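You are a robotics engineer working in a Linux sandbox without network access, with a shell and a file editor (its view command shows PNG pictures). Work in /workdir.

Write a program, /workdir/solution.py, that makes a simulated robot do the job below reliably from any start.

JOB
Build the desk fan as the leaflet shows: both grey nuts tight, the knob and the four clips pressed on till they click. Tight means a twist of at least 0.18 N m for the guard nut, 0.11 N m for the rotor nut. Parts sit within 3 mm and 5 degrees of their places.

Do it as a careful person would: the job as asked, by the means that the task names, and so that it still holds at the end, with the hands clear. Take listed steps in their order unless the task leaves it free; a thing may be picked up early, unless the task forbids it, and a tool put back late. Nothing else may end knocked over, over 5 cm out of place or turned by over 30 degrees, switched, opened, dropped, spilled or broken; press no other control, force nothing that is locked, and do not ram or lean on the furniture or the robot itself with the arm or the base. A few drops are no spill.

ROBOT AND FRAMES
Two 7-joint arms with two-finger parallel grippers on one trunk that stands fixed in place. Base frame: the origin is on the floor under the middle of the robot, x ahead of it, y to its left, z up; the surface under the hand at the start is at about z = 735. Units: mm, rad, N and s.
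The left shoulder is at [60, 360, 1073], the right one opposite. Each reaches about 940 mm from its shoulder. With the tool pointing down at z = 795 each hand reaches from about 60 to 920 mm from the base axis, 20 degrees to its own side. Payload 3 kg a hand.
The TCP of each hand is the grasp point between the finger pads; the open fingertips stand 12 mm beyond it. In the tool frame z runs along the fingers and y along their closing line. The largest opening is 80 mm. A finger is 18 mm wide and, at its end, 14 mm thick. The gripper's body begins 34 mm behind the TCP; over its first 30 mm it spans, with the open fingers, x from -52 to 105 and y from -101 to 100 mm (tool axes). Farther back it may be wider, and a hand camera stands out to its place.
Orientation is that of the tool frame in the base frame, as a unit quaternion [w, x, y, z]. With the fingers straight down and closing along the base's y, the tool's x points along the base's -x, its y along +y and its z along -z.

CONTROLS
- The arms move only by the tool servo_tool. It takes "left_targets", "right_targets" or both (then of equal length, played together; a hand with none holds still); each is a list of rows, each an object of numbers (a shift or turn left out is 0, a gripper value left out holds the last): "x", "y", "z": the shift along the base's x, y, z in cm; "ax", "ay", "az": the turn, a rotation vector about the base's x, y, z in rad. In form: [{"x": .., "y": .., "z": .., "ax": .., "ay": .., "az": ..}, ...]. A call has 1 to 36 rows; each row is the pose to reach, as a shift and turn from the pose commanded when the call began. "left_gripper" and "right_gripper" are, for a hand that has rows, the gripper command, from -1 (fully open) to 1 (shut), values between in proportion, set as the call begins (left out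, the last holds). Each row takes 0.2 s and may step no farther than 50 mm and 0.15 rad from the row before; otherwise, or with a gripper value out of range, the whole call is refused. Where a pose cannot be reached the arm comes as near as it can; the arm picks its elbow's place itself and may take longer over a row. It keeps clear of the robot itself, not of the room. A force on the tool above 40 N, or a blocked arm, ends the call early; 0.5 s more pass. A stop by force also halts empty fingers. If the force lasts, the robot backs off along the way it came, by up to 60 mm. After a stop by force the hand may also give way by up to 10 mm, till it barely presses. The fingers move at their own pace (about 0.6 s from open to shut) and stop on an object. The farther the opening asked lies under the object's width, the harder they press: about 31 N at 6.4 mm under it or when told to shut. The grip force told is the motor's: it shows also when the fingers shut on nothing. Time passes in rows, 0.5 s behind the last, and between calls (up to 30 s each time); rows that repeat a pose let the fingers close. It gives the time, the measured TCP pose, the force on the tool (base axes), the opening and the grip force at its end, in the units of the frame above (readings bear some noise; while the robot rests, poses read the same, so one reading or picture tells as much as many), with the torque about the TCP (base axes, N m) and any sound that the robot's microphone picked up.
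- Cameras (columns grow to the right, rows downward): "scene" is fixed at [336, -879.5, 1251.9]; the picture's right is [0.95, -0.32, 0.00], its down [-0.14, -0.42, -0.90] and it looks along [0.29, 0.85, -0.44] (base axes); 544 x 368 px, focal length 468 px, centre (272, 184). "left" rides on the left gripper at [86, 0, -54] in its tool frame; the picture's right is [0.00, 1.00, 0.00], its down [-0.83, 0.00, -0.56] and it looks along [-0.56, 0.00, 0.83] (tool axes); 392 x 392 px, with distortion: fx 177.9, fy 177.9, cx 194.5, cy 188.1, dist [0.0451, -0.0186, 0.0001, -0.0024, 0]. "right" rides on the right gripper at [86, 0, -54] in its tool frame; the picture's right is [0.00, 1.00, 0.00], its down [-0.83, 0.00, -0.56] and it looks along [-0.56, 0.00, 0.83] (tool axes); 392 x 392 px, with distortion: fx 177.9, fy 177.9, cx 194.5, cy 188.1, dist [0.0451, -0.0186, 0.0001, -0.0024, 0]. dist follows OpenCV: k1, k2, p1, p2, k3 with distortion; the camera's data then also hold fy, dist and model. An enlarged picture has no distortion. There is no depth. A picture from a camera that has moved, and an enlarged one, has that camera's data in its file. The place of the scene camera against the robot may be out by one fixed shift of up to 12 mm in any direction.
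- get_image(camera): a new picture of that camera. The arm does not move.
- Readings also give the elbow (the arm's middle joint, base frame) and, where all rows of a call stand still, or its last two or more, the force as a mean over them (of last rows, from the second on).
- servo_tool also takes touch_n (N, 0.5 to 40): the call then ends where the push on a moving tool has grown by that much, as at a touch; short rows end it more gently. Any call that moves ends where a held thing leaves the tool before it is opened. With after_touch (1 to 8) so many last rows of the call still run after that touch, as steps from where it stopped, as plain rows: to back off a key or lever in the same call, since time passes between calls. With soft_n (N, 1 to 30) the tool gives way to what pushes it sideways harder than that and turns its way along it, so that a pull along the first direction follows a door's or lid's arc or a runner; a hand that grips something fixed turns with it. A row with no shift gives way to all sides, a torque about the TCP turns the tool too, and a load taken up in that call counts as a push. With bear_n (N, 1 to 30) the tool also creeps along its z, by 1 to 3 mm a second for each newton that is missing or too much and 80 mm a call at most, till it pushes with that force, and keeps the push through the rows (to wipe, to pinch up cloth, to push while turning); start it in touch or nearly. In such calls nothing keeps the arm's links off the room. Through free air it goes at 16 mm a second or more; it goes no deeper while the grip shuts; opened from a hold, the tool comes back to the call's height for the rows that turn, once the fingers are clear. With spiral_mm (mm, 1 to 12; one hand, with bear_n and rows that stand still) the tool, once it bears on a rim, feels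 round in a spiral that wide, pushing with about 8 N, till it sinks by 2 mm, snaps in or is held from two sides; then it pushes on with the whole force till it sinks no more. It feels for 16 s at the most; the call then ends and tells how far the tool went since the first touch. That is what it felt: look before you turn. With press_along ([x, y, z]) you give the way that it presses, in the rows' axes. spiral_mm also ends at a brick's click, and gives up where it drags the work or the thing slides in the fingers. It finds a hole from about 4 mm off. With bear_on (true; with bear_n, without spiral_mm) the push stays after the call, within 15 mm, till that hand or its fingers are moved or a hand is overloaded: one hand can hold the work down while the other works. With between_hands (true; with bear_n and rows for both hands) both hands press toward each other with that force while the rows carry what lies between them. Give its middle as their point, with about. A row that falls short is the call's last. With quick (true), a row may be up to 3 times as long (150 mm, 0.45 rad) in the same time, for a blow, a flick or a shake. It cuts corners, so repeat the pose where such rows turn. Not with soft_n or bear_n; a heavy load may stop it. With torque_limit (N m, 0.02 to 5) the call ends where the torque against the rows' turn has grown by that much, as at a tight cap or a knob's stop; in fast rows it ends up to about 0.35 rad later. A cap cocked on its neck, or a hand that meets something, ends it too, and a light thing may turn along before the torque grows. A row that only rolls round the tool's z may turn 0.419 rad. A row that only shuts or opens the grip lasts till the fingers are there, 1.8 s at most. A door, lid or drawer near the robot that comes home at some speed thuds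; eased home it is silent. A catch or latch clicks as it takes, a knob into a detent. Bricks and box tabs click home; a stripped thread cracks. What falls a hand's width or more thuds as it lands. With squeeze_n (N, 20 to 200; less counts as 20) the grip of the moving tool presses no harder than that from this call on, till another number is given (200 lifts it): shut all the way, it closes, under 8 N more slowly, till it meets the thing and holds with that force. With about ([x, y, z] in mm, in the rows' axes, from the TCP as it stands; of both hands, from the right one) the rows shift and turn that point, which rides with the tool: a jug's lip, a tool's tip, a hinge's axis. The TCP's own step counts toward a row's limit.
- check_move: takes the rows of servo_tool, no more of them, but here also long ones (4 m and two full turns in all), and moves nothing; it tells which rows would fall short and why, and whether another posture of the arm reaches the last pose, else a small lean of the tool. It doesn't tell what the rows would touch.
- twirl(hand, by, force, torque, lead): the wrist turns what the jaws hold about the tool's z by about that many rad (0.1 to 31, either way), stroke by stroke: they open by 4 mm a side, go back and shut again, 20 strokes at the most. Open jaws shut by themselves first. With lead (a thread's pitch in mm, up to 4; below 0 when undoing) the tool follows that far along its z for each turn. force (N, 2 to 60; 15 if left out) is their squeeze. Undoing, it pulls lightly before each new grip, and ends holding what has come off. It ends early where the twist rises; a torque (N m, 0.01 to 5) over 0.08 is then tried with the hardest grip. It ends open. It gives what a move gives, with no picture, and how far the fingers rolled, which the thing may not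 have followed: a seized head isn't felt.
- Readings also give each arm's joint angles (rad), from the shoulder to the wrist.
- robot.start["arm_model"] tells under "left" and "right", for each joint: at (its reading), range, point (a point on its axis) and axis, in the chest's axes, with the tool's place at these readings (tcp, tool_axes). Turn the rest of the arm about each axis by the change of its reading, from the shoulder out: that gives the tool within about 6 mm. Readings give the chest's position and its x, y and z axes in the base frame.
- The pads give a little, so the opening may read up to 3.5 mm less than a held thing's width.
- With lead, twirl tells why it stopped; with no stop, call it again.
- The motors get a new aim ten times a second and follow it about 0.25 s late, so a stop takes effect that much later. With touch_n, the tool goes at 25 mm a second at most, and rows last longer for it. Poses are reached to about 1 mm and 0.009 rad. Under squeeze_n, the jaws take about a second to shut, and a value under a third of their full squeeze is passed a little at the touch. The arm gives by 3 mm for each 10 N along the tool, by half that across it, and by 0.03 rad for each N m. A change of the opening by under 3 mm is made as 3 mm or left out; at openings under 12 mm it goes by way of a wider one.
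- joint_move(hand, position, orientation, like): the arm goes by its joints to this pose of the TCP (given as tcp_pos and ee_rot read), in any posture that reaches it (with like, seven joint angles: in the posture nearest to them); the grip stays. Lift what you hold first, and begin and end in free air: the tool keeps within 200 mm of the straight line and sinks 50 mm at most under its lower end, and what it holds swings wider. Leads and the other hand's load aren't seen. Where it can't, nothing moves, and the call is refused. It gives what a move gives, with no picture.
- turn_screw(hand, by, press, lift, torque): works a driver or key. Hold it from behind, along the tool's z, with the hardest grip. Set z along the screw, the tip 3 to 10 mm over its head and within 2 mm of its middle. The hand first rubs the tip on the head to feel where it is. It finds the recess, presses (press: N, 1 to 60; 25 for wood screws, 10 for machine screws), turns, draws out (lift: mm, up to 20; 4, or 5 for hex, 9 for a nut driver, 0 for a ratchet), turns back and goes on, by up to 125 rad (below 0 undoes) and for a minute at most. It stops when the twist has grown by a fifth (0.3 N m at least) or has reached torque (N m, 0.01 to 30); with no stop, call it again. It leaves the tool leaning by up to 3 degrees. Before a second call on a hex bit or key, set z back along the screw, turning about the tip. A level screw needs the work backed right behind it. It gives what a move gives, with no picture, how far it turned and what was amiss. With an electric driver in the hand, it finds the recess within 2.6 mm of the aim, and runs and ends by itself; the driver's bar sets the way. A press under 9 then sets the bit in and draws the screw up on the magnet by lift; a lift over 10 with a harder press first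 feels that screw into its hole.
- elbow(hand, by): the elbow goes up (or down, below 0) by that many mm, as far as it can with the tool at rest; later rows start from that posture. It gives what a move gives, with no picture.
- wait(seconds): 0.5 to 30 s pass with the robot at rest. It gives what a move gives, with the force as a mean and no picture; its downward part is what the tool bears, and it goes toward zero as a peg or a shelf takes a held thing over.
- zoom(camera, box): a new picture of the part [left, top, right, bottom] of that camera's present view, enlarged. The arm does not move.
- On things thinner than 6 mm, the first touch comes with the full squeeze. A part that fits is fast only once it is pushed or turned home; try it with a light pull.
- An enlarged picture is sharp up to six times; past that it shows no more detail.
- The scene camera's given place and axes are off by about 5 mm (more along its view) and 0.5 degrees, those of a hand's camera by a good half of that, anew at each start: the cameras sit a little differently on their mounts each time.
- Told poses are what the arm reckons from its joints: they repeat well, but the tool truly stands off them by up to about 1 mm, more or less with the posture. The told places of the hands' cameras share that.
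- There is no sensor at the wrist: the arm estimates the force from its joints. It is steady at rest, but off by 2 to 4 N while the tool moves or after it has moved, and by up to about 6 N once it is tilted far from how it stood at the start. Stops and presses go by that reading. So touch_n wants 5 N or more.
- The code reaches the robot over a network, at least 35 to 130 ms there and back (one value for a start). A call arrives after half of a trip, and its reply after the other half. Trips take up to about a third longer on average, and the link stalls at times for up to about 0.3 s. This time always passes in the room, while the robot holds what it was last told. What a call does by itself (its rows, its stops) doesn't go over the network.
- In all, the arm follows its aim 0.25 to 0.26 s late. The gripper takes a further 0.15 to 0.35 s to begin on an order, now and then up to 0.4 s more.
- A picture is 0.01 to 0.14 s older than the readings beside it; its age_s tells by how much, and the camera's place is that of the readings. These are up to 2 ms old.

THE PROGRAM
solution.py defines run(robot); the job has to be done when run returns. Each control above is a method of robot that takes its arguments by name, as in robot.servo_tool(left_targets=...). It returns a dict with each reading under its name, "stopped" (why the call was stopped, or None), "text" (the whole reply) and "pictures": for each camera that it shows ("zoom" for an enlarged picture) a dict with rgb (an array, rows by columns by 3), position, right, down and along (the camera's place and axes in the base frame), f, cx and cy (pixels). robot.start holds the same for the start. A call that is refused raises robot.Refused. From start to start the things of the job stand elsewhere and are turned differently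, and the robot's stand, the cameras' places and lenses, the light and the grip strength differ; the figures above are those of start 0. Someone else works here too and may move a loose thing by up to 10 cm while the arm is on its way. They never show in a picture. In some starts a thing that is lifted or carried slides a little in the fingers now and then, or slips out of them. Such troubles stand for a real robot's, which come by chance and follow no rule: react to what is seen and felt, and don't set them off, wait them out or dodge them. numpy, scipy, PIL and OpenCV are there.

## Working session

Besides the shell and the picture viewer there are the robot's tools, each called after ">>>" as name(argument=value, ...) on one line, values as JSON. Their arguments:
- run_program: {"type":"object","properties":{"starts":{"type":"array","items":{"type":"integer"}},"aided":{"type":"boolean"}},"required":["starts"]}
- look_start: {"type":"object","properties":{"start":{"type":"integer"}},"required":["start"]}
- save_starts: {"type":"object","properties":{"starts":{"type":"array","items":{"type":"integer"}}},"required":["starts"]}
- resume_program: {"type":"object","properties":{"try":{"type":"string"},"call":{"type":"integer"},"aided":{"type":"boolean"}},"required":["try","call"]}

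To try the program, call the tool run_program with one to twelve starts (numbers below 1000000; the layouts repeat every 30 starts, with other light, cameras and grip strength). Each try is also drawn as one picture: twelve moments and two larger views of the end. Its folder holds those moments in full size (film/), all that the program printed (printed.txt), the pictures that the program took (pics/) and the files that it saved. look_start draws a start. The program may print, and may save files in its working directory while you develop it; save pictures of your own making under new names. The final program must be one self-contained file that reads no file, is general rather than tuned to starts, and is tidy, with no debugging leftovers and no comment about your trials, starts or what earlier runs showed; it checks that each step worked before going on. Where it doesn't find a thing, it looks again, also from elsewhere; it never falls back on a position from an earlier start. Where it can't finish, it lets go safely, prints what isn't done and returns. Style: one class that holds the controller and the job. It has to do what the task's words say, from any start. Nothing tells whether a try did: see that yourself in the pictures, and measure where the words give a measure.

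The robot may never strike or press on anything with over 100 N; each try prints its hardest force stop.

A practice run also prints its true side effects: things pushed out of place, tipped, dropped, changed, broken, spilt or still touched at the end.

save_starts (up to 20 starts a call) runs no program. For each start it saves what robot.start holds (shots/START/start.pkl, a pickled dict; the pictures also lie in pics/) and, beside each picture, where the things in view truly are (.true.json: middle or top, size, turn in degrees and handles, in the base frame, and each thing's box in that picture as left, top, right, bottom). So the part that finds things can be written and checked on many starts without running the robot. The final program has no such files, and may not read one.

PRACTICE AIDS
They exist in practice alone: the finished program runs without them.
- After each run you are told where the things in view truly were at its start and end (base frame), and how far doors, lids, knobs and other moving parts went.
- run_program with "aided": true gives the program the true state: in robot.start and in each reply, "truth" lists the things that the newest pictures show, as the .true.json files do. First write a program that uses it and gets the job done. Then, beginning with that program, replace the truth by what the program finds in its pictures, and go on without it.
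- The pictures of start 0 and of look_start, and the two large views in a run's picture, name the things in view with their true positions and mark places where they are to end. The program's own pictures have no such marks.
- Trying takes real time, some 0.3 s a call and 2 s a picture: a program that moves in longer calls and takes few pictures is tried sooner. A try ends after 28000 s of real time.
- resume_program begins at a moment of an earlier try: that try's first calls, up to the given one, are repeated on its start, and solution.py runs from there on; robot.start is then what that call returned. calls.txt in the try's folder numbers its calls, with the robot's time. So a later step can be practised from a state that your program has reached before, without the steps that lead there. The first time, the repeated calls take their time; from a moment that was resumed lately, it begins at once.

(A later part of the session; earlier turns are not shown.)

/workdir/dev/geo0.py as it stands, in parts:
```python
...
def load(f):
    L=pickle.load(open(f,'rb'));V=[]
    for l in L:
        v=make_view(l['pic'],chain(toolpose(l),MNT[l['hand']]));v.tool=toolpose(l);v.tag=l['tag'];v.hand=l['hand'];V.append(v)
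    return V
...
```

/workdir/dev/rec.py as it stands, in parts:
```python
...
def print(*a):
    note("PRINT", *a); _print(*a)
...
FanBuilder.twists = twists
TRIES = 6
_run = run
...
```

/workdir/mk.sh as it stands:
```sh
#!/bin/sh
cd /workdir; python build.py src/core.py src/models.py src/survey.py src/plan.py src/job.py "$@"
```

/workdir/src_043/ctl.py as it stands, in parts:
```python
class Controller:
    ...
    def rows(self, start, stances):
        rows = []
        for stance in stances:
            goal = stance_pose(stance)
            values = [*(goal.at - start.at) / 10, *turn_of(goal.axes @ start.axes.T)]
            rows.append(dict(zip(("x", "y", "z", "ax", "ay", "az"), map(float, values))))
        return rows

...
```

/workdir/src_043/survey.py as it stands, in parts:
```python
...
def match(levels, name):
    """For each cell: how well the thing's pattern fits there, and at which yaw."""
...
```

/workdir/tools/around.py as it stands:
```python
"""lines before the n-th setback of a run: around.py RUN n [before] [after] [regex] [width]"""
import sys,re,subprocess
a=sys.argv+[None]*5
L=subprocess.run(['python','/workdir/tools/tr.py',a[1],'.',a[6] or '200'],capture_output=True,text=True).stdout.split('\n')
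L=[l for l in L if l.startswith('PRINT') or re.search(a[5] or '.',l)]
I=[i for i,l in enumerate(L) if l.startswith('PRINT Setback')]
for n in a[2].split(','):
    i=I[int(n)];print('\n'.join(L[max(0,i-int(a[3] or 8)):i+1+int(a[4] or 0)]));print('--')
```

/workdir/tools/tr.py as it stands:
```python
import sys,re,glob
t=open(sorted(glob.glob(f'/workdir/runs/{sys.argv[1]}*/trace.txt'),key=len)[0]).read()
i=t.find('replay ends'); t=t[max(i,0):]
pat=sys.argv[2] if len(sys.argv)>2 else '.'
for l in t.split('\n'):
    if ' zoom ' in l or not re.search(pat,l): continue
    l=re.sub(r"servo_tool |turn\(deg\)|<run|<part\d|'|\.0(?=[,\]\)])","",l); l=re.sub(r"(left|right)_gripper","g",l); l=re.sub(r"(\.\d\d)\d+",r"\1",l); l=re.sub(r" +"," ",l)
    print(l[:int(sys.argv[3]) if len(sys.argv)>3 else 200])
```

```bash
cd /workdir/runs/043_start1031 && ls; ls pics | wc -l; awk 'NR>125 && NR<235' calls.txt | cut -c1-150
```

```text
calls.txt
film
film.png
pics
printed.txt
solution.py
616
126 175.3 s zoom
127 177.6 s servo_tool
128 177.6 s zoom
129 177.7 s zoom
130 181.1 s servo_tool
131 181.2 s zoom
132 181.2 s zoom
133 182.7 s servo_tool
134 183.6 s servo_tool
135 185.4 s servo_tool
136 185.5 s zoom
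137 185.6 s zoom
138 187.2 s servo_tool
139 188.3 s servo_tool
140 188.4 s zoom
141 188.5 s zoom
142 192.6 s servo_tool
143 197.6 s servo_tool
144 197.7 s zoom
145 199.6 s servo_tool
146 200.9 s servo_tool
147 205.3 s servo_tool
148 209.5 s servo_tool
149 209.6 s zoom
150 209.7 s zoom
151 211.2 s elbow
152 213.4 s servo_tool
153 213.5 s zoom
154 213.6 s zoom
155 215.7 s servo_tool
156 215.8 s zoom
157 215.9 s zoom
158 219.4 s servo_tool
159 222.8 s servo_tool
160 222.9 s zoom
161 223.0 s zoom
162 225.2 s servo_tool
163 225.3 s zoom
164 225.3 s zoom
165 227.5 s servo_tool
166 227.6 s zoom
167 227.7 s zoom
168 234.3 s servo_tool
169 238.3 s servo_tool
170 238.4 s zoom
171 238.5 s zoom
172 241.3 s servo_tool
173 241.3 s zoom
174 241.4 s zoom
175 244.4 s servo_tool
176 244.5 s zoom
177 244.6 s zoom
178 247.4 s servo_tool
179 247.5 s zoom
180 247.6 s zoom
181 250.6 s servo_tool
182 254.6 s servo_tool
183 254.7 s zoom
184 254.8 s zoom
185 257.5 s servo_tool
186 257.6 s zoom
187 257.7 s zoom
188 260.7 s servo_tool
189 260.8 s zoom
190 260.8 s zoom
191 263.6 s servo_tool
192 263.7 s zoom
193 263.8 s zoom
194 273.0 s servo_tool
195 273.1 s zoom
196 275.2 s servo_tool
197 275.3 s zoom
198 277.7 s servo_tool
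199 280.1 s servo_tool
200 280.2 s zoom
201 281.4 s servo_tool
202 281.5 s zoom
203 284.5 s servo_tool
204 284.6 s zoom
205 287.6 s servo_tool
206 287.6 s zoom
207 287.7 s zoom
208 289.8 s servo_tool
209 289.9 s zoom
210 292.9 s servo_tool
211 293.8 s servo_tool
212 295.6 s servo_tool
213 296.8 s servo_tool
214 296.9 s zoom
215 297.9 s servo_tool
216 298.9 s servo_tool
217 300.6 s servo_tool
218 301.8 s servo_tool
219 301.9 s zoom
220 302.9 s servo_tool
221 303.9 s servo_tool
222 305.6 s servo_tool
223 306.8 s servo_tool
224 306.8 s zoom
225 308.4 s servo_tool
226 310.4 s servo_tool
227 310.5 s zoom
228 310.6 s zoom
229 312.2 s servo_tool
230 314.2 s servo_tool
231 315.4 s servo_tool
232 319.9 s servo_tool
233 323.3 s servo_tool
234 323.4 s zoom
```

View /workdir/runs/043_start1031/film.png

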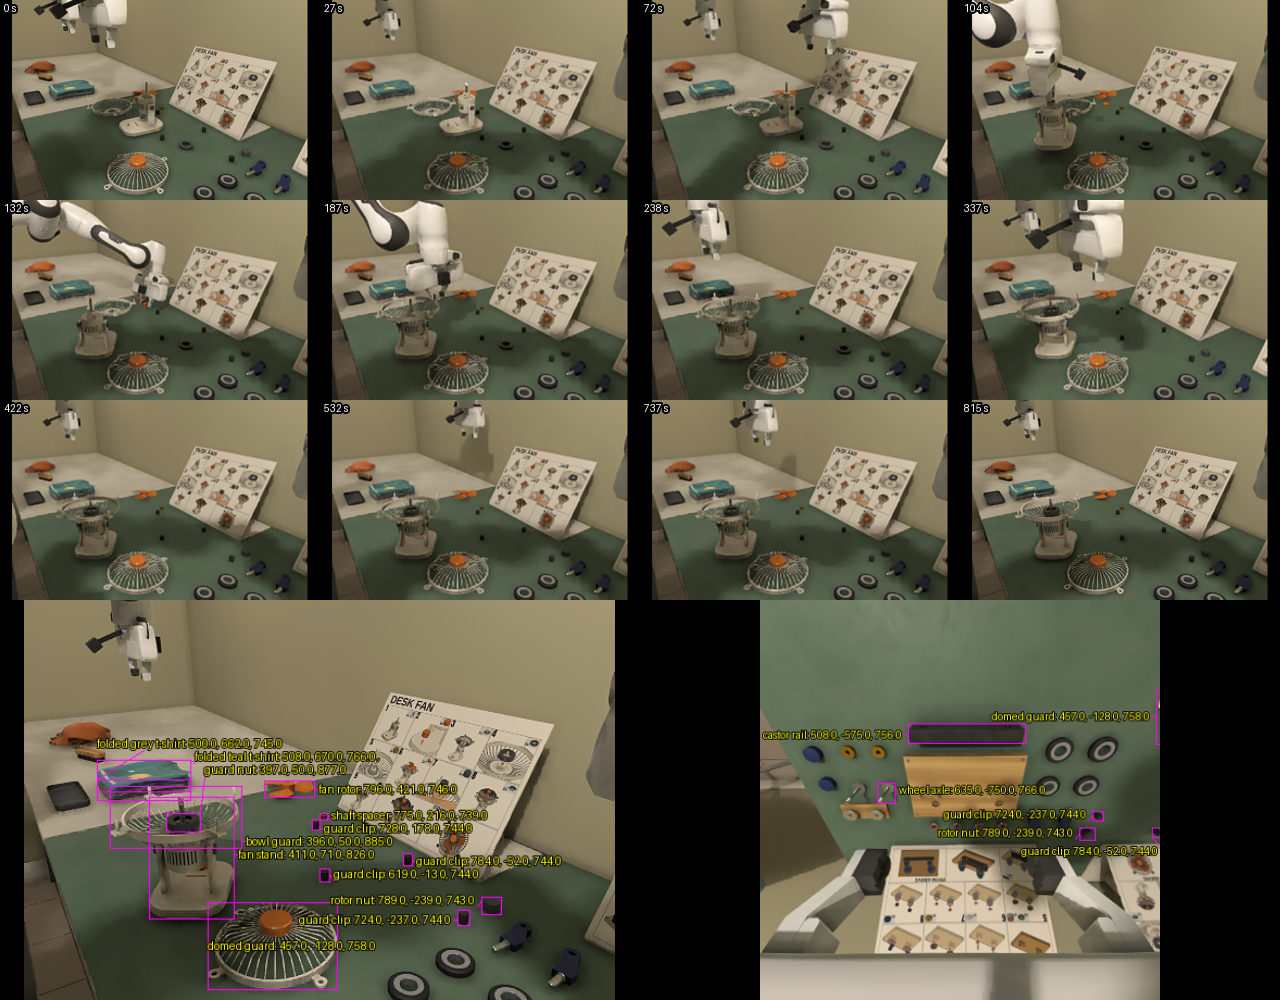

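```bash
cd /workdir/runs/043_start1031 && ls pics | sed -n '1,8p'; ls pics/*.png | wc -l; awk 'NR>=232 && NR<345' calls.txt | grep -c zoom; python - <<'EOF'
import glob,json,cv2,numpy as np
calls=[l.split() for l in open('calls.txt')]
z=[int(c[0]) for c in calls if c[3]=='zoom']
P=sorted(glob.glob('pics/*zoom*.png'));print(len(z),len(P),P[:3])
print(open(P[0][:-4]+'.json').read()[:600])
for c,p in zip(z,P):
    if 195<=c<=345:
        j=json.load(open(p[:-4]+'.json'))
        if abs(j['f']-324)>30: print(c,p,round(j['f']),np.round(j['position']))
EOF
```

```text
000_left.json
000_left.png
000_right.json
000_right.png
000_scene.json
000_scene.png
002_zoom.json
002_zoom.png
308
64
305 305 ['pics/002_zoom.png', 'pics/003_zoom.png', 'pics/005_zoom.png']
{"position": [353.2, 356.4, 1151.1], "right": [-0.0021, 1.0, -0.0], "down": [0.8263, 0.0018, 0.5633], "along": [0.5633, 0.0012, -0.8263], "f": 725.4, "cx": -19.8, "cy": -118.3, "age_s": 0.033}
195 pics/225_zoom.png 537 [ 694. -172.  866.]
197 pics/227_zoom.png 629 [ 694. -233.  838.]
200 pics/230_zoom.png 480 [ 694. -232.  807.]
202 pics/232_zoom.png 480 [ 693. -232.  832.]
204 pics/234_zoom.png 480 [ 576. -154.  989.]
206 pics/237_zoom.png 830 [ 397.   50. 1035.]
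207 pics/238_zoom.png 503 [ 397.   50. 1035.]
209 pics/240_zoom.png 480 [ 431.  -27. 1006.]
214 pics/245_zoom.png 480 [430. -26. 952.]
219 pics/250_zoom.png 480 [429. -26. 952.]
224 pics/256_zoom.png 480 [431. -29. 952.]
227 pics/259_zoom.png 834 [ 398.   51. 1034.]
228 pics/260_zoom.png 505 [ 398.   51. 1034.]
281 pics/317_zoom.png 430 [397.  52. 995.]
283 pics/319_zoom.png 437 [ 328.  -28. 1119.]
285 pics/321_zoom.png 443 [ 328.  133. 1120.]
287 pics/324_zoom.png 538 [ 650. -324.  865.]
289 pics/326_zoom.png 627 [ 671. -378.  838.]
340 pics/380_zoom.png 426 [397.  52. 994.]
342 pics/382_zoom.png 441 [ 328.  -28. 1120.]
344 pics/384_zoom.png 438 [ 328.  132. 1119.]
```

```bash
cd /workdir/runs/043_start1031 && python - <<'EOF'
import cv2,numpy as np
ims=[]
for n in (237,238,240,245,250,256,259,260,317,380,324,326):
    im=cv2.imread(f'pics/{n}_zoom.png');im=(255*(im/255.)**.7).astype(np.uint8);im=cv2.resize(im,(330,330));cv2.putText(im,str(n),(4,16),0,.55,(0,255,255),1);ims.append(im)
cv2.imwrite('/workdir/v/b.png',np.vstack([np.hstack(ims[k:k+4]) for k in (0,4,8)]))
EOF
```

```text
(no output)
```

View /workdir/v/b.png

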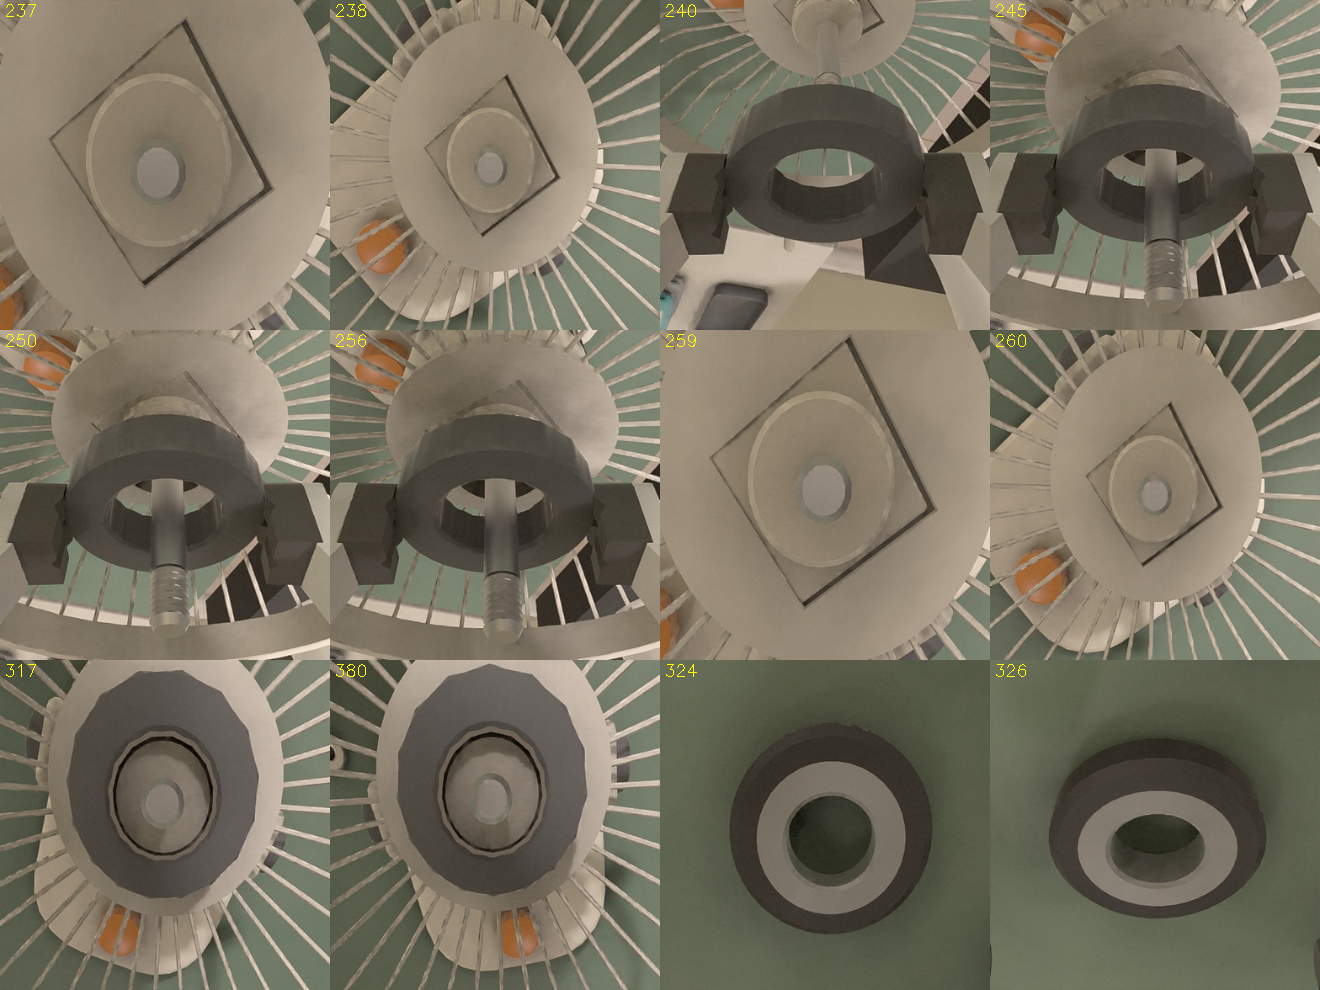

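```bash
cd /workdir && ./mk.sh dev/rec.py && sed -i 's/^TRIES = 6$/TRIES = 4/' solution.py && awk '$2>455 && $2<480' runs/043_start1021/calls.txt | tr '\n' ';'; echo; awk '$2>560 && $2<650' runs/043_start1021/calls.txt | tr '\n' ';'; ls runs/043_start1021/film
```

```text
built
273 459.5 s servo_tool;274 463.9 s servo_tool;275 465.1 s servo_tool;276 466.2 s servo_tool;277 467.4 s servo_tool;278 471.9 s servo_tool;279 475.5 s servo_tool;280 477.9 s servo_tool;281 479.2 s servo_tool;
335 561.7 s servo_tool;336 566.1 s servo_tool;337 567.3 s servo_tool;338 571.8 s servo_tool;339 575.6 s servo_tool;340 576.7 s servo_tool;341 581.3 s servo_tool;342 585.2 s servo_tool;343 586.4 s servo_tool;344 590.9 s servo_tool;345 593.9 s servo_tool;346 595.0 s servo_tool;347 645.8 s twirl;348 647.5 s servo_tool;349 648.9 s servo_tool;00_0s.png
01_44s.png
02_68s.png
03_106s.png
04_135s.png
05_199s.png
06_304s.png
07_422s.png
08_526s.png
09_756s.png
10_888s.png
11_998s.png
```

>>> run_program(starts=[1021,1031], aided=true)

```text
start 1021: the program ran to its end; ended at 844 s after 529 calls; force stops 0; side effects: none; picture: runs/044_start1021/film.png
truly, at the start (base frame, mm): fan stand middle [605.0, -2.0, 826.0], turned -178.0 degrees; bowl guard middle [576.0, 218.0, 760.0], turned 34.0 degrees; shaft spacer middle [727.0, 157.0, 739.0], turned 163.0 degrees; fan rotor middle [828.0, 241.0, 746.0], turned 177.0 degrees; domed guard middle [569.0, -242.0, 758.0], turned -105.0 degrees; speed knob middle [746.0, -9.0, 743.0], turned 75.0 degrees; guard nut middle [736.0, -78.0, 741.0], turned 91.0 degrees; rotor nut middle [704.0, -226.0, 743.0], turned -5.0 degrees; guard clip middle [488.0, 0.0, 744.0], turned -179.0 degrees; guard clip middle [797.0,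 -73.0, 744.0], turned -111.0 degrees; guard clip middle [700.0, -291.0, 744.0], turned 63.0 degrees; guard clip middle [789.0, -323.0, 744.0], turned 110.0 degrees; suitcase wheel middle [550.0, -399.0, 741.0], turned -90.0 degrees; suitcase wheel middle [636.0, -399.0, 741.0], turned -90.0 degrees; castor leg middle [744.0, -409.0, 741.0], turned -94.0 degrees; desk fan leaflet middle [934.0, -65.0, 868.0], turned -90.0 degrees
truly, at the end (base frame, mm): fan stand middle [372.0, -93.0, 826.0], turned 115.0 degrees; bowl guard middle [349.0, -104.0, 885.0], turned 25.0 degrees; shaft spacer middle [349.0, -104.0, 880.0], turned 158.0 degrees; fan rotor middle [346.0, -100.0, 896.0], turned 167.0 degrees; domed guard middle [348.0, -104.0, 917.0], turned -65.0 degrees; speed knob middle [420.0, -70.0, 763.0], turned -60.0 degrees; guard nut middle [349.0, -103.0, 870.0], turned 56.0 degrees; rotor nut middle [349.0, -103.0, 916.0], turned -15.0 degrees; guard clip middle [442.0, -138.0, 908.0], turned 162.0 degrees; guard clip middle [315.0, -197.0, 908.0], turned -42.0 degrees; guard clip middle [383.0, -11.0, 908.0], turned 139.0 degrees; guard clip middle [256.0, -70.0, 908.0], turned 106.0 degrees; folded teal t-shirt middle [508.0, 570.0, 766.0], turned -89.0 degrees; castor rail middle [508.0, -675.0, 756.0], turned -90.0 degrees; folded grey t-shirt middle [500.0, 562.0, 745.0], turned -91.0 degrees; suitcase wheel middle [550.0, -485.0, 741.0], turned -90.0 degrees
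Setback at 70 s: the knob isn't where it was.
The fan is built.

start 1031: the program ran to its end; ended at 916 s after 583 calls; force stops 0; side effects: none; picture: runs/044_start1031/film.png
truly, at the start (base frame, mm): fan stand middle [603.0, 106.0, 826.0], turned -96.0 degrees; bowl guard middle [571.0, 306.0, 760.0], turned 28.0 degrees; shaft spacer middle [775.0, 216.0, 739.0], turned -179.0 degrees; fan rotor middle [796.0, 421.0, 746.0], turned -152.0 degrees; domed guard middle [457.0, -128.0, 758.0], turned -130.0 degrees; speed knob middle [730.0, 283.0, 743.0], turned -67.0 degrees; guard nut middle [661.0, -96.0, 741.0], turned 78.0 degrees; rotor nut middle [789.0, -239.0, 743.0], turned 113.0 degrees; guard clip middle [784.0, -52.0, 744.0], turned 135.0 degrees; guard clip middle [728.0, 178.0, 744.0], turned -55.0 degrees; guard clip middle [724.0, -237.0, 744.0], turned 70.0 degrees; guard clip middle [619.0, -13.0, 744.0], turned 44.0 degrees
truly, at the end (base frame, mm): fan stand middle [424.0, 69.0, 826.0], turned 121.0 degrees; bowl guard middle [402.0, 56.0, 885.0], turned -59.0 degrees; shaft spacer middle [402.0, 56.0, 880.0], turned 132.0 degrees; fan rotor middle [399.0, 58.0, 896.0], turned -174.0 degrees; domed guard middle [457.0, -128.0, 758.0], turned -130.0 degrees; speed knob middle [469.0, 96.0, 763.0], turned -47.0 degrees; guard nut middle [402.0, 56.0, 870.0], turned 46.0 degrees; rotor nut middle [402.0, 56.0, 916.0], turned 96.0 degrees; guard clip middle [784.0, -52.0, 744.0], turned 135.0 degrees; guard clip middle [728.0, 178.0, 744.0], turned -55.0 degrees; guard clip middle [724.0, -237.0, 744.0], turned 70.0 degrees; guard clip middle [619.0, -13.0, 744.0], turned 44.0 degrees; castor rail middle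 [508.0, -575.0, 756.0], turned -90.0 degrees; folded teal t-shirt middle [508.0, 670.0, 766.0], turned -89.0 degrees; folded grey t-shirt middle [500.0, 662.0, 745.0], turned -91.0 degrees; wheel axle middle [635.0, -750.0, 766.0], turned -90.0 degrees
Setback at 626 s: the dome isn't where it was.
Setback at 719 s: the dome isn't where it was.
Setback at 813 s: the dome isn't where it was.
Setback at 907 s: the dome isn't where it was.
Not fitted: dome, clip, clip, clip, clip.
```

```bash
cd /workdir && python tools/tr.py 044_start1031 "fit0|fit1|SURVEY|PRINT|LOWERED|HEIGHT" 170 | cut -c1-170 | awk 'NR<=40 || /dome|PRINT/' | head -90
```

```text
 fit000 calibrate<prepare at [-2.68 -0.83 -2.05] moved [-0.76 0.17 0.47] [ 0.12 -0.02 -0.08] support 1.00
 fit001 calibrate<prepare at [-2.41 0.26 0. ] moved [-0.2 0.26 0.3 ] [-0.1 0.03 -0.14] support 0.98
SURVEY [(stand, 627, 102), (bowl, 570, 307), (dome, 460, -127), (rotor, 797, 412), (guard nut, 662, -95), (knob, 730, 285), (spacer, 775, 217), (rotor nut, 790, -237), (c
 fit002 measure<find at [627.87 103.43 735.18] moved [ 0.37 -0.07 0.18] [-0. -0. -0.41] support 0.60
 fit003 measure<find at [628.03 103.39 734.73] moved [ 0.16 -0.04 -0.27] [-0. -0. 0.01] support 0.41
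 fit004 measure<find at [627.94 103.41 734.74] moved [ 0.07 -0.03 -0.26] [-0. 0. 0.06] support 0.52
 fit005 measure<measure_fan at [397.19 49.8 735.92] moved [-0.31 -0.2 0.92] [0. 0. 0.28] support 0.75
 fit006 measure_fan<site_stand at [397.11 49.81 735. ] moved [-0.08 0. 0. ] [-0. -0. -0.15] support 0.82
 fit007 measure_fan<site_stand at [397.11 49.8 735. ] moved [-0.01 -0. -0. ] [ 0. -0. -0.] support 0.96
 fit008 measure<measure_small at [730.39 283.88 734.8 ] moved [ 0.39 -0.12 -0.2 ] [ 0. -0. -0.] support 1.00
 fit009 measure<find at [729.81 283.61 733.94] moved [-0.58 -0.28 -1.06] [-0. 0. -0.] support 0.98
 fit010 measure<find at [730.24 283.76 734.22] moved [-0.15 -0.12 -0.78] [ 0. -0. -0.] support 0.98
 fit011 see_held<see_held knob at [730.43 283.43 734.68] moved [ 0.36 -0.34 -0. ] [-0.51 -0.05 0. ] support 0.89
 fit012 see_held<see_held knob at [729.99 282.58 759.85] moved [ 0.3 -0.33 -0. ] [-0.36 -0.45 0. ] support 0.85
 fit013 measure_post<put_on knob at [397.41 49.73 735. ] moved [ 0.31 0.43 -0. ] [ 0. -0. -0.] support 0.97
 fit014 see_held<see_held knob at [440.92 114.79 784.2 ] moved [ 0.45 0.06 -0. ] [ 0.13 -0.5 0. ] support 0.90
 LOWERED knob True [-0.05 -0.29 21.31]
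 fit015 height_on_fan<height_on_fan knob at [440.58 114.22 755.35] moved [-0.01 -0.47 -0.15] [ 0. -0. -0.] support 0.98
 HEIGHT knob 0.34
 fit016 height_on_fan<height_on_fan knob at [440.52 114.4 754.42] moved [-0.08 -0.29 -0.58] [-0. -0. -0.] support 0.96
 HEIGHT knob -0.57
 fit017 measure<measure_guard at [571.25 306.33 735.14] moved [ 0.25 -0.17 0.14] [ 0. -0. -0.2] support 0.97
 fit018 measure<find at [571.3 306.36 735.3 ] moved [0.05 0.03 0.3 ] [-0. -0. 0.14] support 0.91
 fit019 measure<find at [571.27 306.34 735.27] moved [0.02 0.01 0.27] [-0. -0. 0.01] support 0.94
 fit020 see_held<see_held bowl at [570.87 307.63 759.72] moved [0.09 0.83 0.06] [-0.15 0.07 -0.34] support 0.86
 fit021 see_held<see_held bowl at [564.01 297.73 888.21] moved [ 0.2 -0.13 -0.15] [ 0.03 -0.34 0.16] support 0.80
 fit022 measure_fan<measure_post at [396.88 49.8 735. ] moved [-0.22 -0.01 0. ] [ 0. -0. -0.08] support 0.80
 fit023 measure_fan<measure_post at [396.84 49.81 735. ] moved [-0.05 0.01 -0. ] [-0. -0. -0.] support 0.96
 fit024 see_held<see_held bowl at [318.82 -55.21 933.68] moved [-0.36 -0.13 -0.49] [-0. 0.33 0.4 ] support 0.70
 fit025 see_held<see_held bowl at [396.9 50.08 934.36] moved [0.28 0.15 0.26] [ 0.32 -0.37 -0.41] support 0.78
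 fit026 see_held<see_held bowl at [396.95 49.18 877.3 ] moved [0.12 0.14 0.03] [0.07 0.03 0.06] support 0.76
 fit027 see_held<see_held bowl at [397.18 50.24 860.09] moved [-0.01 0.08 0.52] [-0.08 0.37 -0.16] support 0.74
 LOWERED bowl True [ 0.44 0.63 124.97]
 fit028 height_on_fan<height_on_fan bowl at [396.46 49.8 860.35] moved [-0.38 -0.01 -0.65] [0. 0.06 0.09] support 0.77
 HEIGHT bowl 0.35
 fit029 measure<measure_small at [662.77 -94.69 735.38] moved [0.27 0.31 0.38] [-0. -0. -0.] support 0.80
 fit030 measure<measure_small at [662.77 -94.69 735.38] moved [0.27 0.31 0.38] [-0. -0. -0.] support 0.80
 fit031 measure<measure_small at [662.77 -94.69 735.38] moved [0.27 0.31 0.38] [-0. -0. -0.] support 0.80
 fit032 measure<measure_small at [673.04 -97.6 735.02] moved [-0.46 -0.6 0.02] [-0. -0. -0.34] support 0.34
 fit033 measure<measure_small at [671.85 -99.42 734.97] moved [ 0.35 -0.42 -0.03] [-0. -0. -1.3] support 0.22
PRINT Setback at 626 s: the dome isnt where it was.
SURVEY [(stand, 403, 56), (dome, 460, -127), (clip, 620, -12), (clip, 727, 180), (clip, 785, -50), (clip, 727, -237)]
 fit095 inspect<whereabouts dome at [404.26 57.63 892.6 ] moved [-0.38 -0.17 -1.4 ] [-0. 0. -0.29] support 0.24
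 fit096 fit_askew<retrieve dome at [403.2 57.45 888.78] moved [ 0.16 0.46 -2.22] [-0.46 3.35 -0. ] support 0.48
 fit097 fit_askew<retrieve dome at [403.45 57.04 890.14] moved [ 0.25 -0.41 1.35] [-0.27 0.32 -0.26] support 0.39
PRINT Setback at 719 s: the dome isnt where it was.
SURVEY [(stand, 403, 57), (dome, 640, -532), (clip, 727, 180), (clip, 620, -12), (clip, 785, -50), (clip, 727, -237)]
 fit103 inspect<whereabouts dome at [404.25 57.31 892.87] moved [ 0.27 0.17 -1.13] [-0. -0. 0.3] support 0.24
 fit104 fit_askew<retrieve dome at [403.29 57.35 888.99] moved [ 0.11 0.21 -2.01] [-0.62 3.28 0. ] support 0.47
 fit105 fit_askew<retrieve dome at [404.01 56.58 890.11] moved [ 0.72 -0.77 1.13] [ 0.64 1.54 -0.44] support 0.40
 fit109 fit_askew<measure_guard dome at [ 640.17 -520.58 751.08] moved [ 0.17 -0.08 0.08] [2.37 0.88 0. ] support 0.00
 fit110 fit_askew<measure_guard dome at [ 639.1 -520.13 751.18] moved [-1.07 0.46 0.1 ] [-0.86 -2.12 -0.08] support 0.11
PRINT Setback at 813 s: the dome isnt where it was.
SURVEY [(stand, 403, 56), (dome, 642, -522), (clip, 620, -12), (clip, 727, 177), (clip, 787, -52), (clip, 727, -237)]
 fit111 inspect<whereabouts dome at [404.42 57.71 892.08] moved [ 0.54 0.07 -1.92] [-0. 0. -0.05] support 0.27
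 fit112 fit_askew<retrieve dome at [403.72 57.03 889.64] moved [ 0.65 0.18 -1.36] [ 0.52 4.83 -0. ] support 0.51
 fit113 fit_askew<retrieve dome at [403.76 56.75 890.02] moved [ 0.04 -0.27 0.38] [ 0.21 0.62 -0.06] support 0.44
 fit117 fit_askew<measure_guard dome at [ 654.7 -515.05 734.66] moved [ 0.2 -0.55 -0.34] [ 0.11 -1.93 0. ] support 0.00
 fit118 fit_askew<measure_guard dome at [ 653.72 -515.1 733.94] moved [-0.98 -0.06 -0.72] [ 0.29 -0.35 0.31] support 0.10
PRINT Setback at 907 s: the dome isnt where it was.
PRINT Not fitted: dome, clip, clip, clip, clip.
```

```bash
cd /workdir && python tools/around.py 044_start1031 0 14 0 "fit|SURVEY|TRUE|zoom|travel" 190; cat tools/fits.py | head -20; python tools/fits.py 044_start1031 29,88,89,90,91,92,93,94 -c 3 -s .8
```

```text
 TRUE rotor nut [402 56 916] yaw 96 tilt 0
 fit088 inspect<tighten rotor nut at [403.3 57.62 906.71] moved [ 0.25 0.25 -0.29] [ 0. -0. 0.] support 0.95
c335 t=612.0 r n=7 travel<inspect<tighten | [402.9, 57, 979.3] F [-0.2, 2.5, -0.7] M [-0.23, 0.08, 0.04] w 44.5 0.1 | 
 fit089 height_on_fan<height_on_fan rotor nut at [402.83 57.82 907.08] moved [-0.47 0.2 0.08] [-0. -0. 0.] support 0.97
==== STEP fit dome 0 t 612.0
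c337 t=615.7 r n=15 travel<measure_fan<measure_pegs | [489.6, 58, 980.6] F [-0.1, -0.3, -1.3] M [0.04, 0.23, 0.11] w 44.5 0.1 | 
 fit090 measure_fan<measure_pegs at [403.04 56.99 735. ] moved [-0.26 0.17 -0. ] [-0. -0. 0.] support 0.89
c340 t=618.1 r n=7 travel<measure_pegs<fit | [443.7, 57.1, 1066] F [-0.1, 0.3, -0.8] M [0.19, -0.29, 0.04] w 44.5 0.1 | 
 fit091 measure_pegs<fit at [404.34 56.62 859.67] moved [ 0.3 -0.37 -0.33] [ 0. -0. 0.13] support 0.80
c346 t=623.1 r n=17 {g: -0.67} travel<find<grip | [450.1, -42.2, 930.7] F [-0.6, 0.3, 1.2] M [0.21, -0.04, 0.1] w 67.5 0.1 | 
 fit092 measure<measure_guard at [ 459.2 -126.82 735.36] moved [ 0.2 -0.32 0.36] [ 0. -0. -0.64] support 0.89
c351 t=626.2 r n=9 travel<find<grip | [460, -126.8, 820.4] F [0.4, 0.6, 1] M [0.09, 0.1, -0.02] w 67.5 0.0 | 
 fit093 measure<find at [ 457.49 -126.49 735.43] moved [-1.72 0.33 0.43] [ 0. -0. 0.14] support 0.72
 fit094 measure<find at [ 459.15 -126.83 736.01] moved [-0.06 -0.01 1.01] [ 0. -0. 0.02] support 0.53
PRINT Setback at 626 s: the dome isnt where it was.
--
import sys,argparse,cv2,numpy as np,glob
a=argparse.ArgumentParser();a.add_argument('run');a.add_argument('idx');a.add_argument('-o',default='/workdir/v/b.png');a.add_argument('-c',type=int,default=4);a.add_argument('-s',type=float,default=1)
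a=a.parse_args();d=sorted(glob.glob(f'/workdir/runs/{a.run}*'),key=len)[0];ims=[]
for i in eval('np.r_[%s]'%a.idx):
    im=cv2.imread(f'{d}/fit{i:03d}.jpg')
    if im is None: continue
    ims+=[cv2.resize(im[:,k:k+392],None,fx=a.s,fy=a.s,interpolation=cv2.INTER_AREA if a.s<1 else cv2.INTER_CUBIC) for k in range(0,im.shape[1],392)]
h=max(i.shape[0] for i in ims);w=max(i.shape[1] for i in ims);c=min(a.c,len(ims))
M=np.zeros((h*((len(ims)+c-1)//c),w*c,3),np.uint8)
for k,i in enumerate(ims): M[k//c*h:k//c*h+i.shape[0],k%c*w:k%c*w+i.shape[1]]=i
cv2.imwrite(a.o,M)
```

View /workdir/v/b.png

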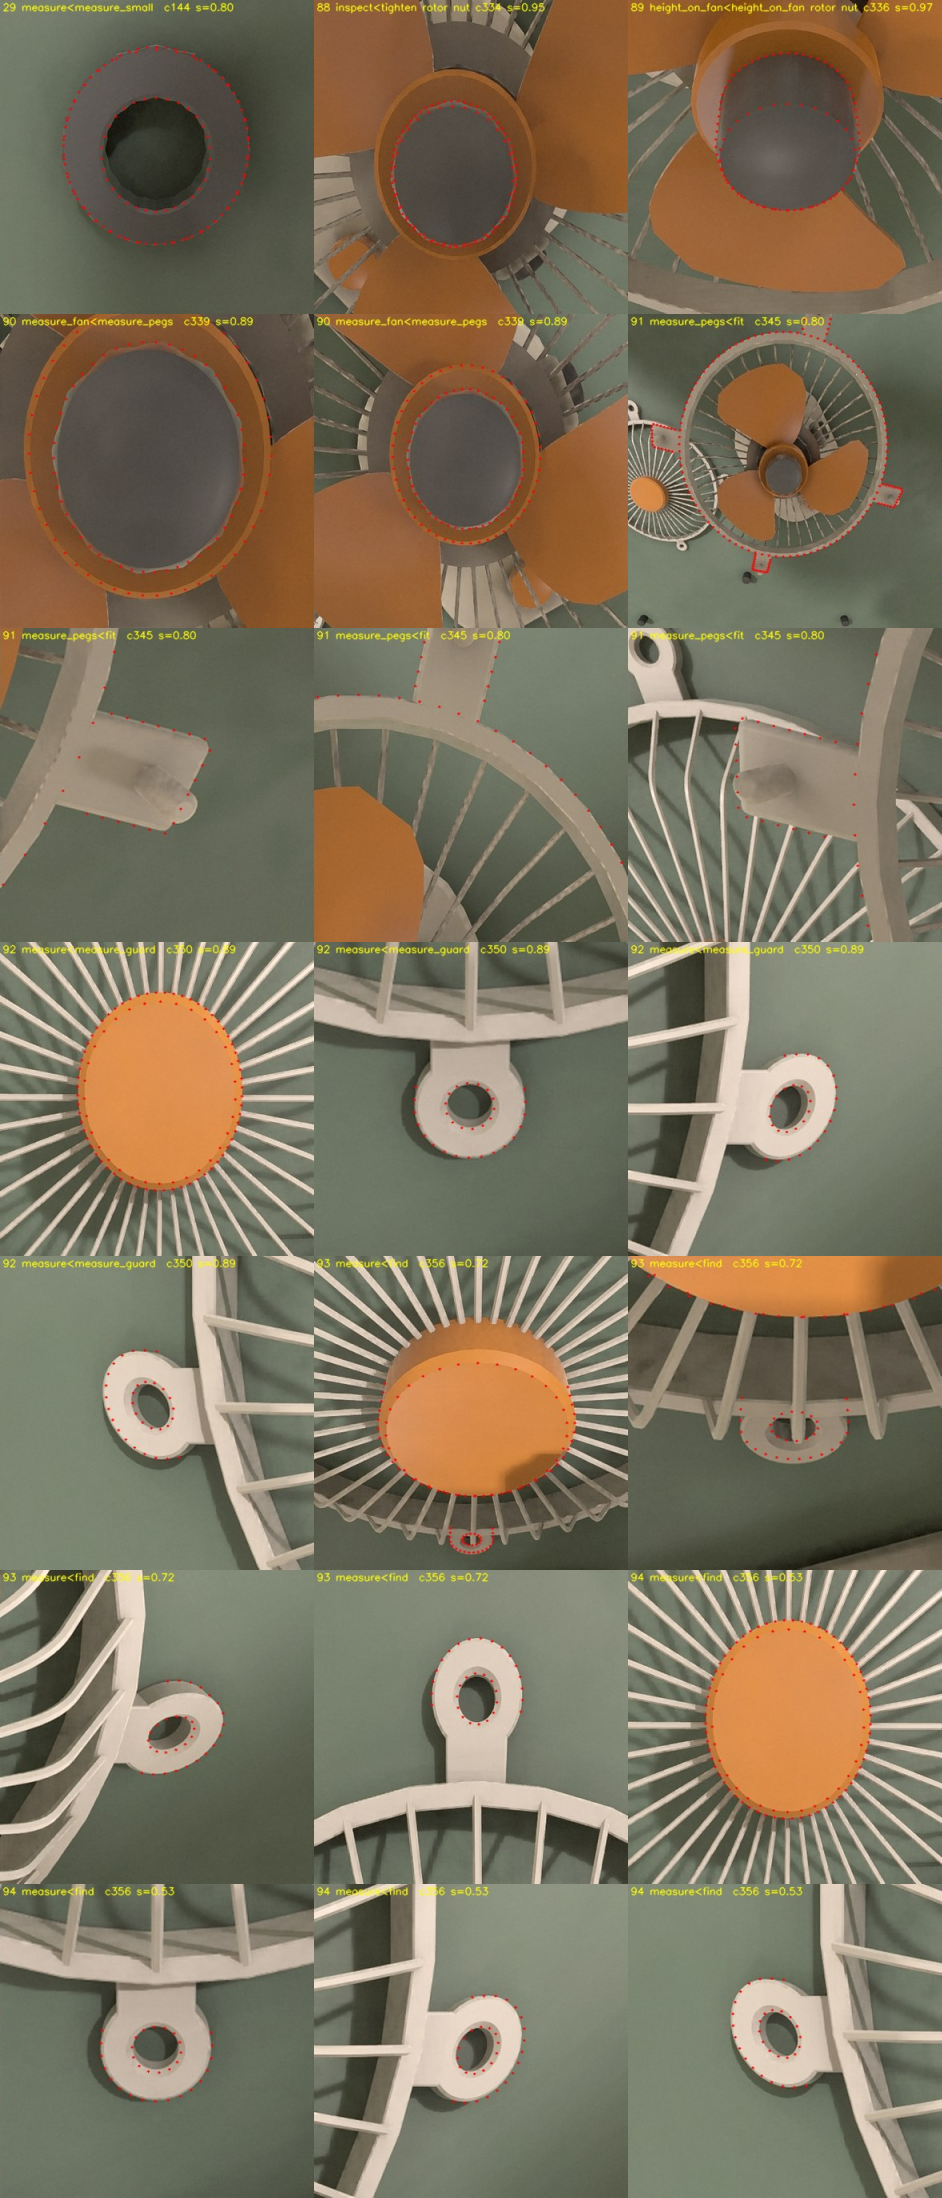

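```bash
cd /workdir && cat > dev/fc0.py <<'EOF'
"""far vs close fits in find, from traces"""
import re,sys,glob,pickle,math,numpy as np
from scipy.spatial.transform import Rotation
np.set_printoptions(precision=1,suppress=True,linewidth=200)
def vec(s): return np.array(s.split(),float)
for d in sorted(sum((glob.glob(f'/workdir/runs/{a}*') for a in sys.argv[1:]),[])):
    try: L=pickle.loads(b''.join(open(f,'rb').read() for f in sorted(glob.glob(d+'/replies.*'))))
    except Exception: continue
    lines=open(d+'/trace.txt').read().split('\n');rows={'left':[],'right':[]};zs=[];pend=None
    for i,l in enumerate(lines):
        m=re.match(r'c(\d+) zoom (\w+) find',l)
        if m: zs.append((int(m[1]),m[2]))
        m=re.search(r'measure<find +at \[(.*?)\] moved \[(.*?)\].*support (\S+)',l)
        if m and i+1<len(lines) and 'measure<find' in lines[i+1] and 'measure<find' not in lines[i-1] and zs:
            c,h=zs[-1];p=L[c][2]['pictures']['zoom'];r=np.array(p['right']);yaw=math.atan2(-r[0],r[1])
            mv=vec(m[2]);sj=float(lines[i+1].split()[-1]);R=Rotation.from_rotvec([0,0,-yaw]).as_matrix()
            rows[h].append((yaw,mv,R@mv,float(m[3]),sj,vec(m[1])))
    for h,rr in rows.items():
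        if not rr: continue
        if len(sys.argv)==2 and 'start' in sys.argv[1]:
            for r in rr: print(h,'yaw %.2f'%r[0],'base',r[1],'tool',r[2],r[3],r[4],r[5])
        a=np.array([r[2] for r in rr]);print(d.split('/')[-1],h[0],len(rr),'tool mean',a.mean(0),'sd',a.std(0),'min joint support',min(r[4] for r in rr))
EOF
python dev/fc0.py 044_start1031; python dev/fc0.py 042 039 044
```

```text
left yaw -1.68 base [ 0.2 -0.  -0.3] tool [ 0.   0.2 -0.3] 0.41 0.52 [628.  103.4 734.7]
left yaw -2.94 base [-0.6 -0.3 -1.1] tool [ 0.6  0.2 -1.1] 0.98 0.98 [729.8 283.6 733.9]
left yaw -0.29 base [0.1 0.  0.3] tool [0.  0.  0.3] 0.91 0.94 [571.3 306.4 735.3]
left yaw 0.20 base [ 0.2  0.1 -0.3] tool [ 0.2  0.1 -0.3] 0.86 0.86 [775.8 215.9 734.7]
left yaw -2.03 base [ 0.2  0.1 -0.2] tool [-0.2  0.1 -0.2] 0.82 0.93 [800.  420.5 734.8]
044_start1031 l 5 tool mean [ 0.2  0.1 -0.3] sd [0.3 0.  0.4] min joint support 0.52
right yaw 0.78 base [-0.9  0.4  0.9] tool [-0.4  1.   0.9] 0.8 0.66 [661.8 -94.3 735.9]
right yaw 2.95 base [-0.3 -0.4 -0.5] tool [ 0.2  0.5 -0.5] 0.99 0.91 [ 789.3 -238.6  734.5]
right yaw 1.68 base [-1.7  0.3  0.4] tool [0.5 1.7 0.4] 0.72 0.53 [ 457.5 -126.5  735.4]
right yaw 1.68 base [-1.9  0.5  0.5] tool [0.7 1.8 0.5] 0.71 0.52 [ 457.4 -126.4  735.5]
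044_start1031 r 4 tool mean [0.3 1.2 0.3] sd [0.4 0.5 0.5] min joint support 0.52
039_start100 l 3 tool mean [-0.1  0.1 -0.3] sd [0.4 0.1 0.3] min joint support 0.81
039_start100 r 11 tool mean [-0.   0.   0.1] sd [0.3 0.3 0.3] min joint support 0.57
039_start101 l 6 tool mean [0.  0.1 0.4] sd [0.4 0.2 0.4] min joint support 0.46
039_start101 r 6 tool mean [ 0.   0.  -0.2] sd [0.4 0.2 0.3] min joint support 0.77
039_start102 l 6 tool mean [0.2 0.1 0.2] sd [0.3 0.2 0.4] min joint support 0.82
039_start102 r 6 tool mean [-0.1 -0.3  1. ] sd [0.2 0.1 0.3] min joint support 0.44
039_start103 l 2 tool mean [-0.3  0.1  0.5] sd [0.2 0.2 0.2] min joint support 0.93
039_start103 r 10 tool mean [-0.  -0.1 -0.1] sd [0.2 0.2 0.3] min joint support 0.58
039_start104 l 6 tool mean [0.1 0.2 0.1] sd [0.3 0.3 0.4] min joint support 0.85
039_start104 r 7 tool mean [-0.1 -0.1 -0.4] sd [0.2 0.2 0.2] min joint support 0.56
039_start105 l 6 tool mean [-0.1  0.1  0. ] sd [0.3 0.2 0.2] min joint support 0.53
039_start105 r 6 tool mean [0.5 0.1 0.4] sd [0.3 0.1 0.2] min joint support 0.72
039_start106 l 5 tool mean [ 0.1  0.1 -0.4] sd [0.3 0.2 0.3] min joint support 0.5
039_start106 r 3 tool mean [ 0.1  0.2 -0.6] sd [0.1 0.2 0.2] min joint support 0.81
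039_start107 l 9 tool mean [ 0.1 -0.1 -0.3] sd [0.4 0.2 0.4] min joint support 0.51
039_start107 r 4 tool mean [-0.1 -0.2 -0.9] sd [0.1 0.3 0.4] min joint support 0.83
039_start108 l 2 tool mean [ 0.1 -0.1  0.2] sd [0. 0. 1.] min joint support 0.94
039_start108 r 2 tool mean [ 0.6  0.2 -0.2] sd [0.4 0.  0.4] min joint support 0.49
039_start109 l 4 tool mean [ 0.3  0.3 -0.3] sd [0.5 0.1 0.4] min joint support 0.81
039_start109 r 8 tool mean [0.  0.  0.2] sd [0.3 0.2 0.3] min joint support 0.58
039_start110 l 7 tool mean [ 0.1 -0.1 -0.3] sd [0.4 0.2 0.3] min joint support 0.52
039_start110 r 5 tool mean [-0.2 -0.2  0. ] sd [0.2 0.1 0.2] min joint support 0.78
039_start27 l 5 tool mean [-0.1  0.  -0. ] sd [0.2 0.2 0.2] min joint support 0.83
039_start27 r 7 tool mean [0.1 0.1 0.2] sd [0.3 0.1 0.3] min joint support 0.43
042_start100 l 3 tool mean [-0.   0.1 -0.1] sd [0.2 0.1 0.2] min joint support 0.82
042_start100 r 9 tool mean [-0.   0.1 -0. ] sd [0.2 0.2 0.4] min joint support 0.57
042_start108 l 5 tool mean [-0.3 -0.2 -0.1] sd [0.3 0.3 0.5] min joint support 0.79
042_start108 r 8 tool mean [ 0.1  0.  -0.1] sd [0.3 0.2 0.3] min joint support 0.54
042_start124 l 4 tool mean [-0.2  0.1  0. ] sd [0.3 0.3 0.4] min joint support 0.79
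042_start124 r 9 tool mean [-0.   0.1  0.2] sd [0.2 0.1 0.3] min joint support 0.51
042_start125 l 4 tool mean [-0.2  0.2  0.1] sd [0.2 0.2 0.2] min joint support 0.8
042_start125 r 11 tool mean [ 0.2  0.1 -1.1] sd [0.3 0.2 0.9] min joint support 0.58
042_start127 l 4 tool mean [ 0.1 -0.1 -0.3] sd [0.2 0.3 0. ] min joint support 0.84
042_start127 r 10 tool mean [-0.1  0.1 -0.2] sd [0.2 0.  0.4] min joint support 0.56
042_start131 l 6 tool mean [ 0.   0.1 -0.4] sd [0.4 0.3 0.5] min joint support 0.48
042_start131 r 6 tool mean [-0.   0.1 -0. ] sd [0.4 0.1 0.4] min joint support 0.79
042_start132 l 6 tool mean [ 0.2 -0.1  0.5] sd [0.3 0.2 0.2] min joint support 0.79
042_start132 r 6 tool mean [-0.1  0.   0.2] sd [0.2 0.1 0.2] min joint support 0.5
042_start133 l 2 tool mean [-0.   0.3  0.5] sd [0.2 0.1 0.1] min joint support 0.87
042_start133 r 10 tool mean [ 0.1 -0.1 -0.1] sd [0.4 0.2 0.5] min joint support 0.61
042_start134 l 6 tool mean [0.4 0.  0.1] sd [0.5 0.1 0.4] min joint support 0.84
042_start134 r 8 tool mean [0.1 0.1 0.4] sd [0.3 0.2 0.2] min joint support 0.54
042_start135 l 6 tool mean [ 0.1  0.1 -0.1] sd [0.3 0.1 0.3] min joint support 0.51
042_start135 r 6 tool mean [ 0.2  0.1 -0.1] sd [0.2 0.1 0.4] min joint support 0.79
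042_start136 l 7 tool mean [ 0.  0. -0.] sd [0.4 0.1 0.7] min joint support 0.57
042_start136 r 6 tool mean [-0.1 -0.   0.1] sd [0.2 0.1 0.3] min joint support 0.86
042_start137 l 7 tool mean [0.1 0.  0. ] sd [0.3 0.1 0.4] min joint support 0.57
042_start137 r 5 tool mean [ 0.  -0.2 -0.3] sd [0.3 0.2 0.3] min joint support 0.79
044_start1021 l 4 tool mean [0.1 0.1 0.4] sd [0.4 0.2 0.3] min joint support 0.81
044_start1021 r 8 tool mean [ 0.1 -0.1 -0.1] sd [0.3 0.2 0.3] min joint support 0.55
044_start1031 l 5 tool mean [ 0.2  0.1 -0.3] sd [0.3 0.  0.4] min joint support 0.52
044_start1031 r 4 tool mean [0.3 1.2 0.3] sd [0.4 0.5 0.5] min joint support 0.52
```

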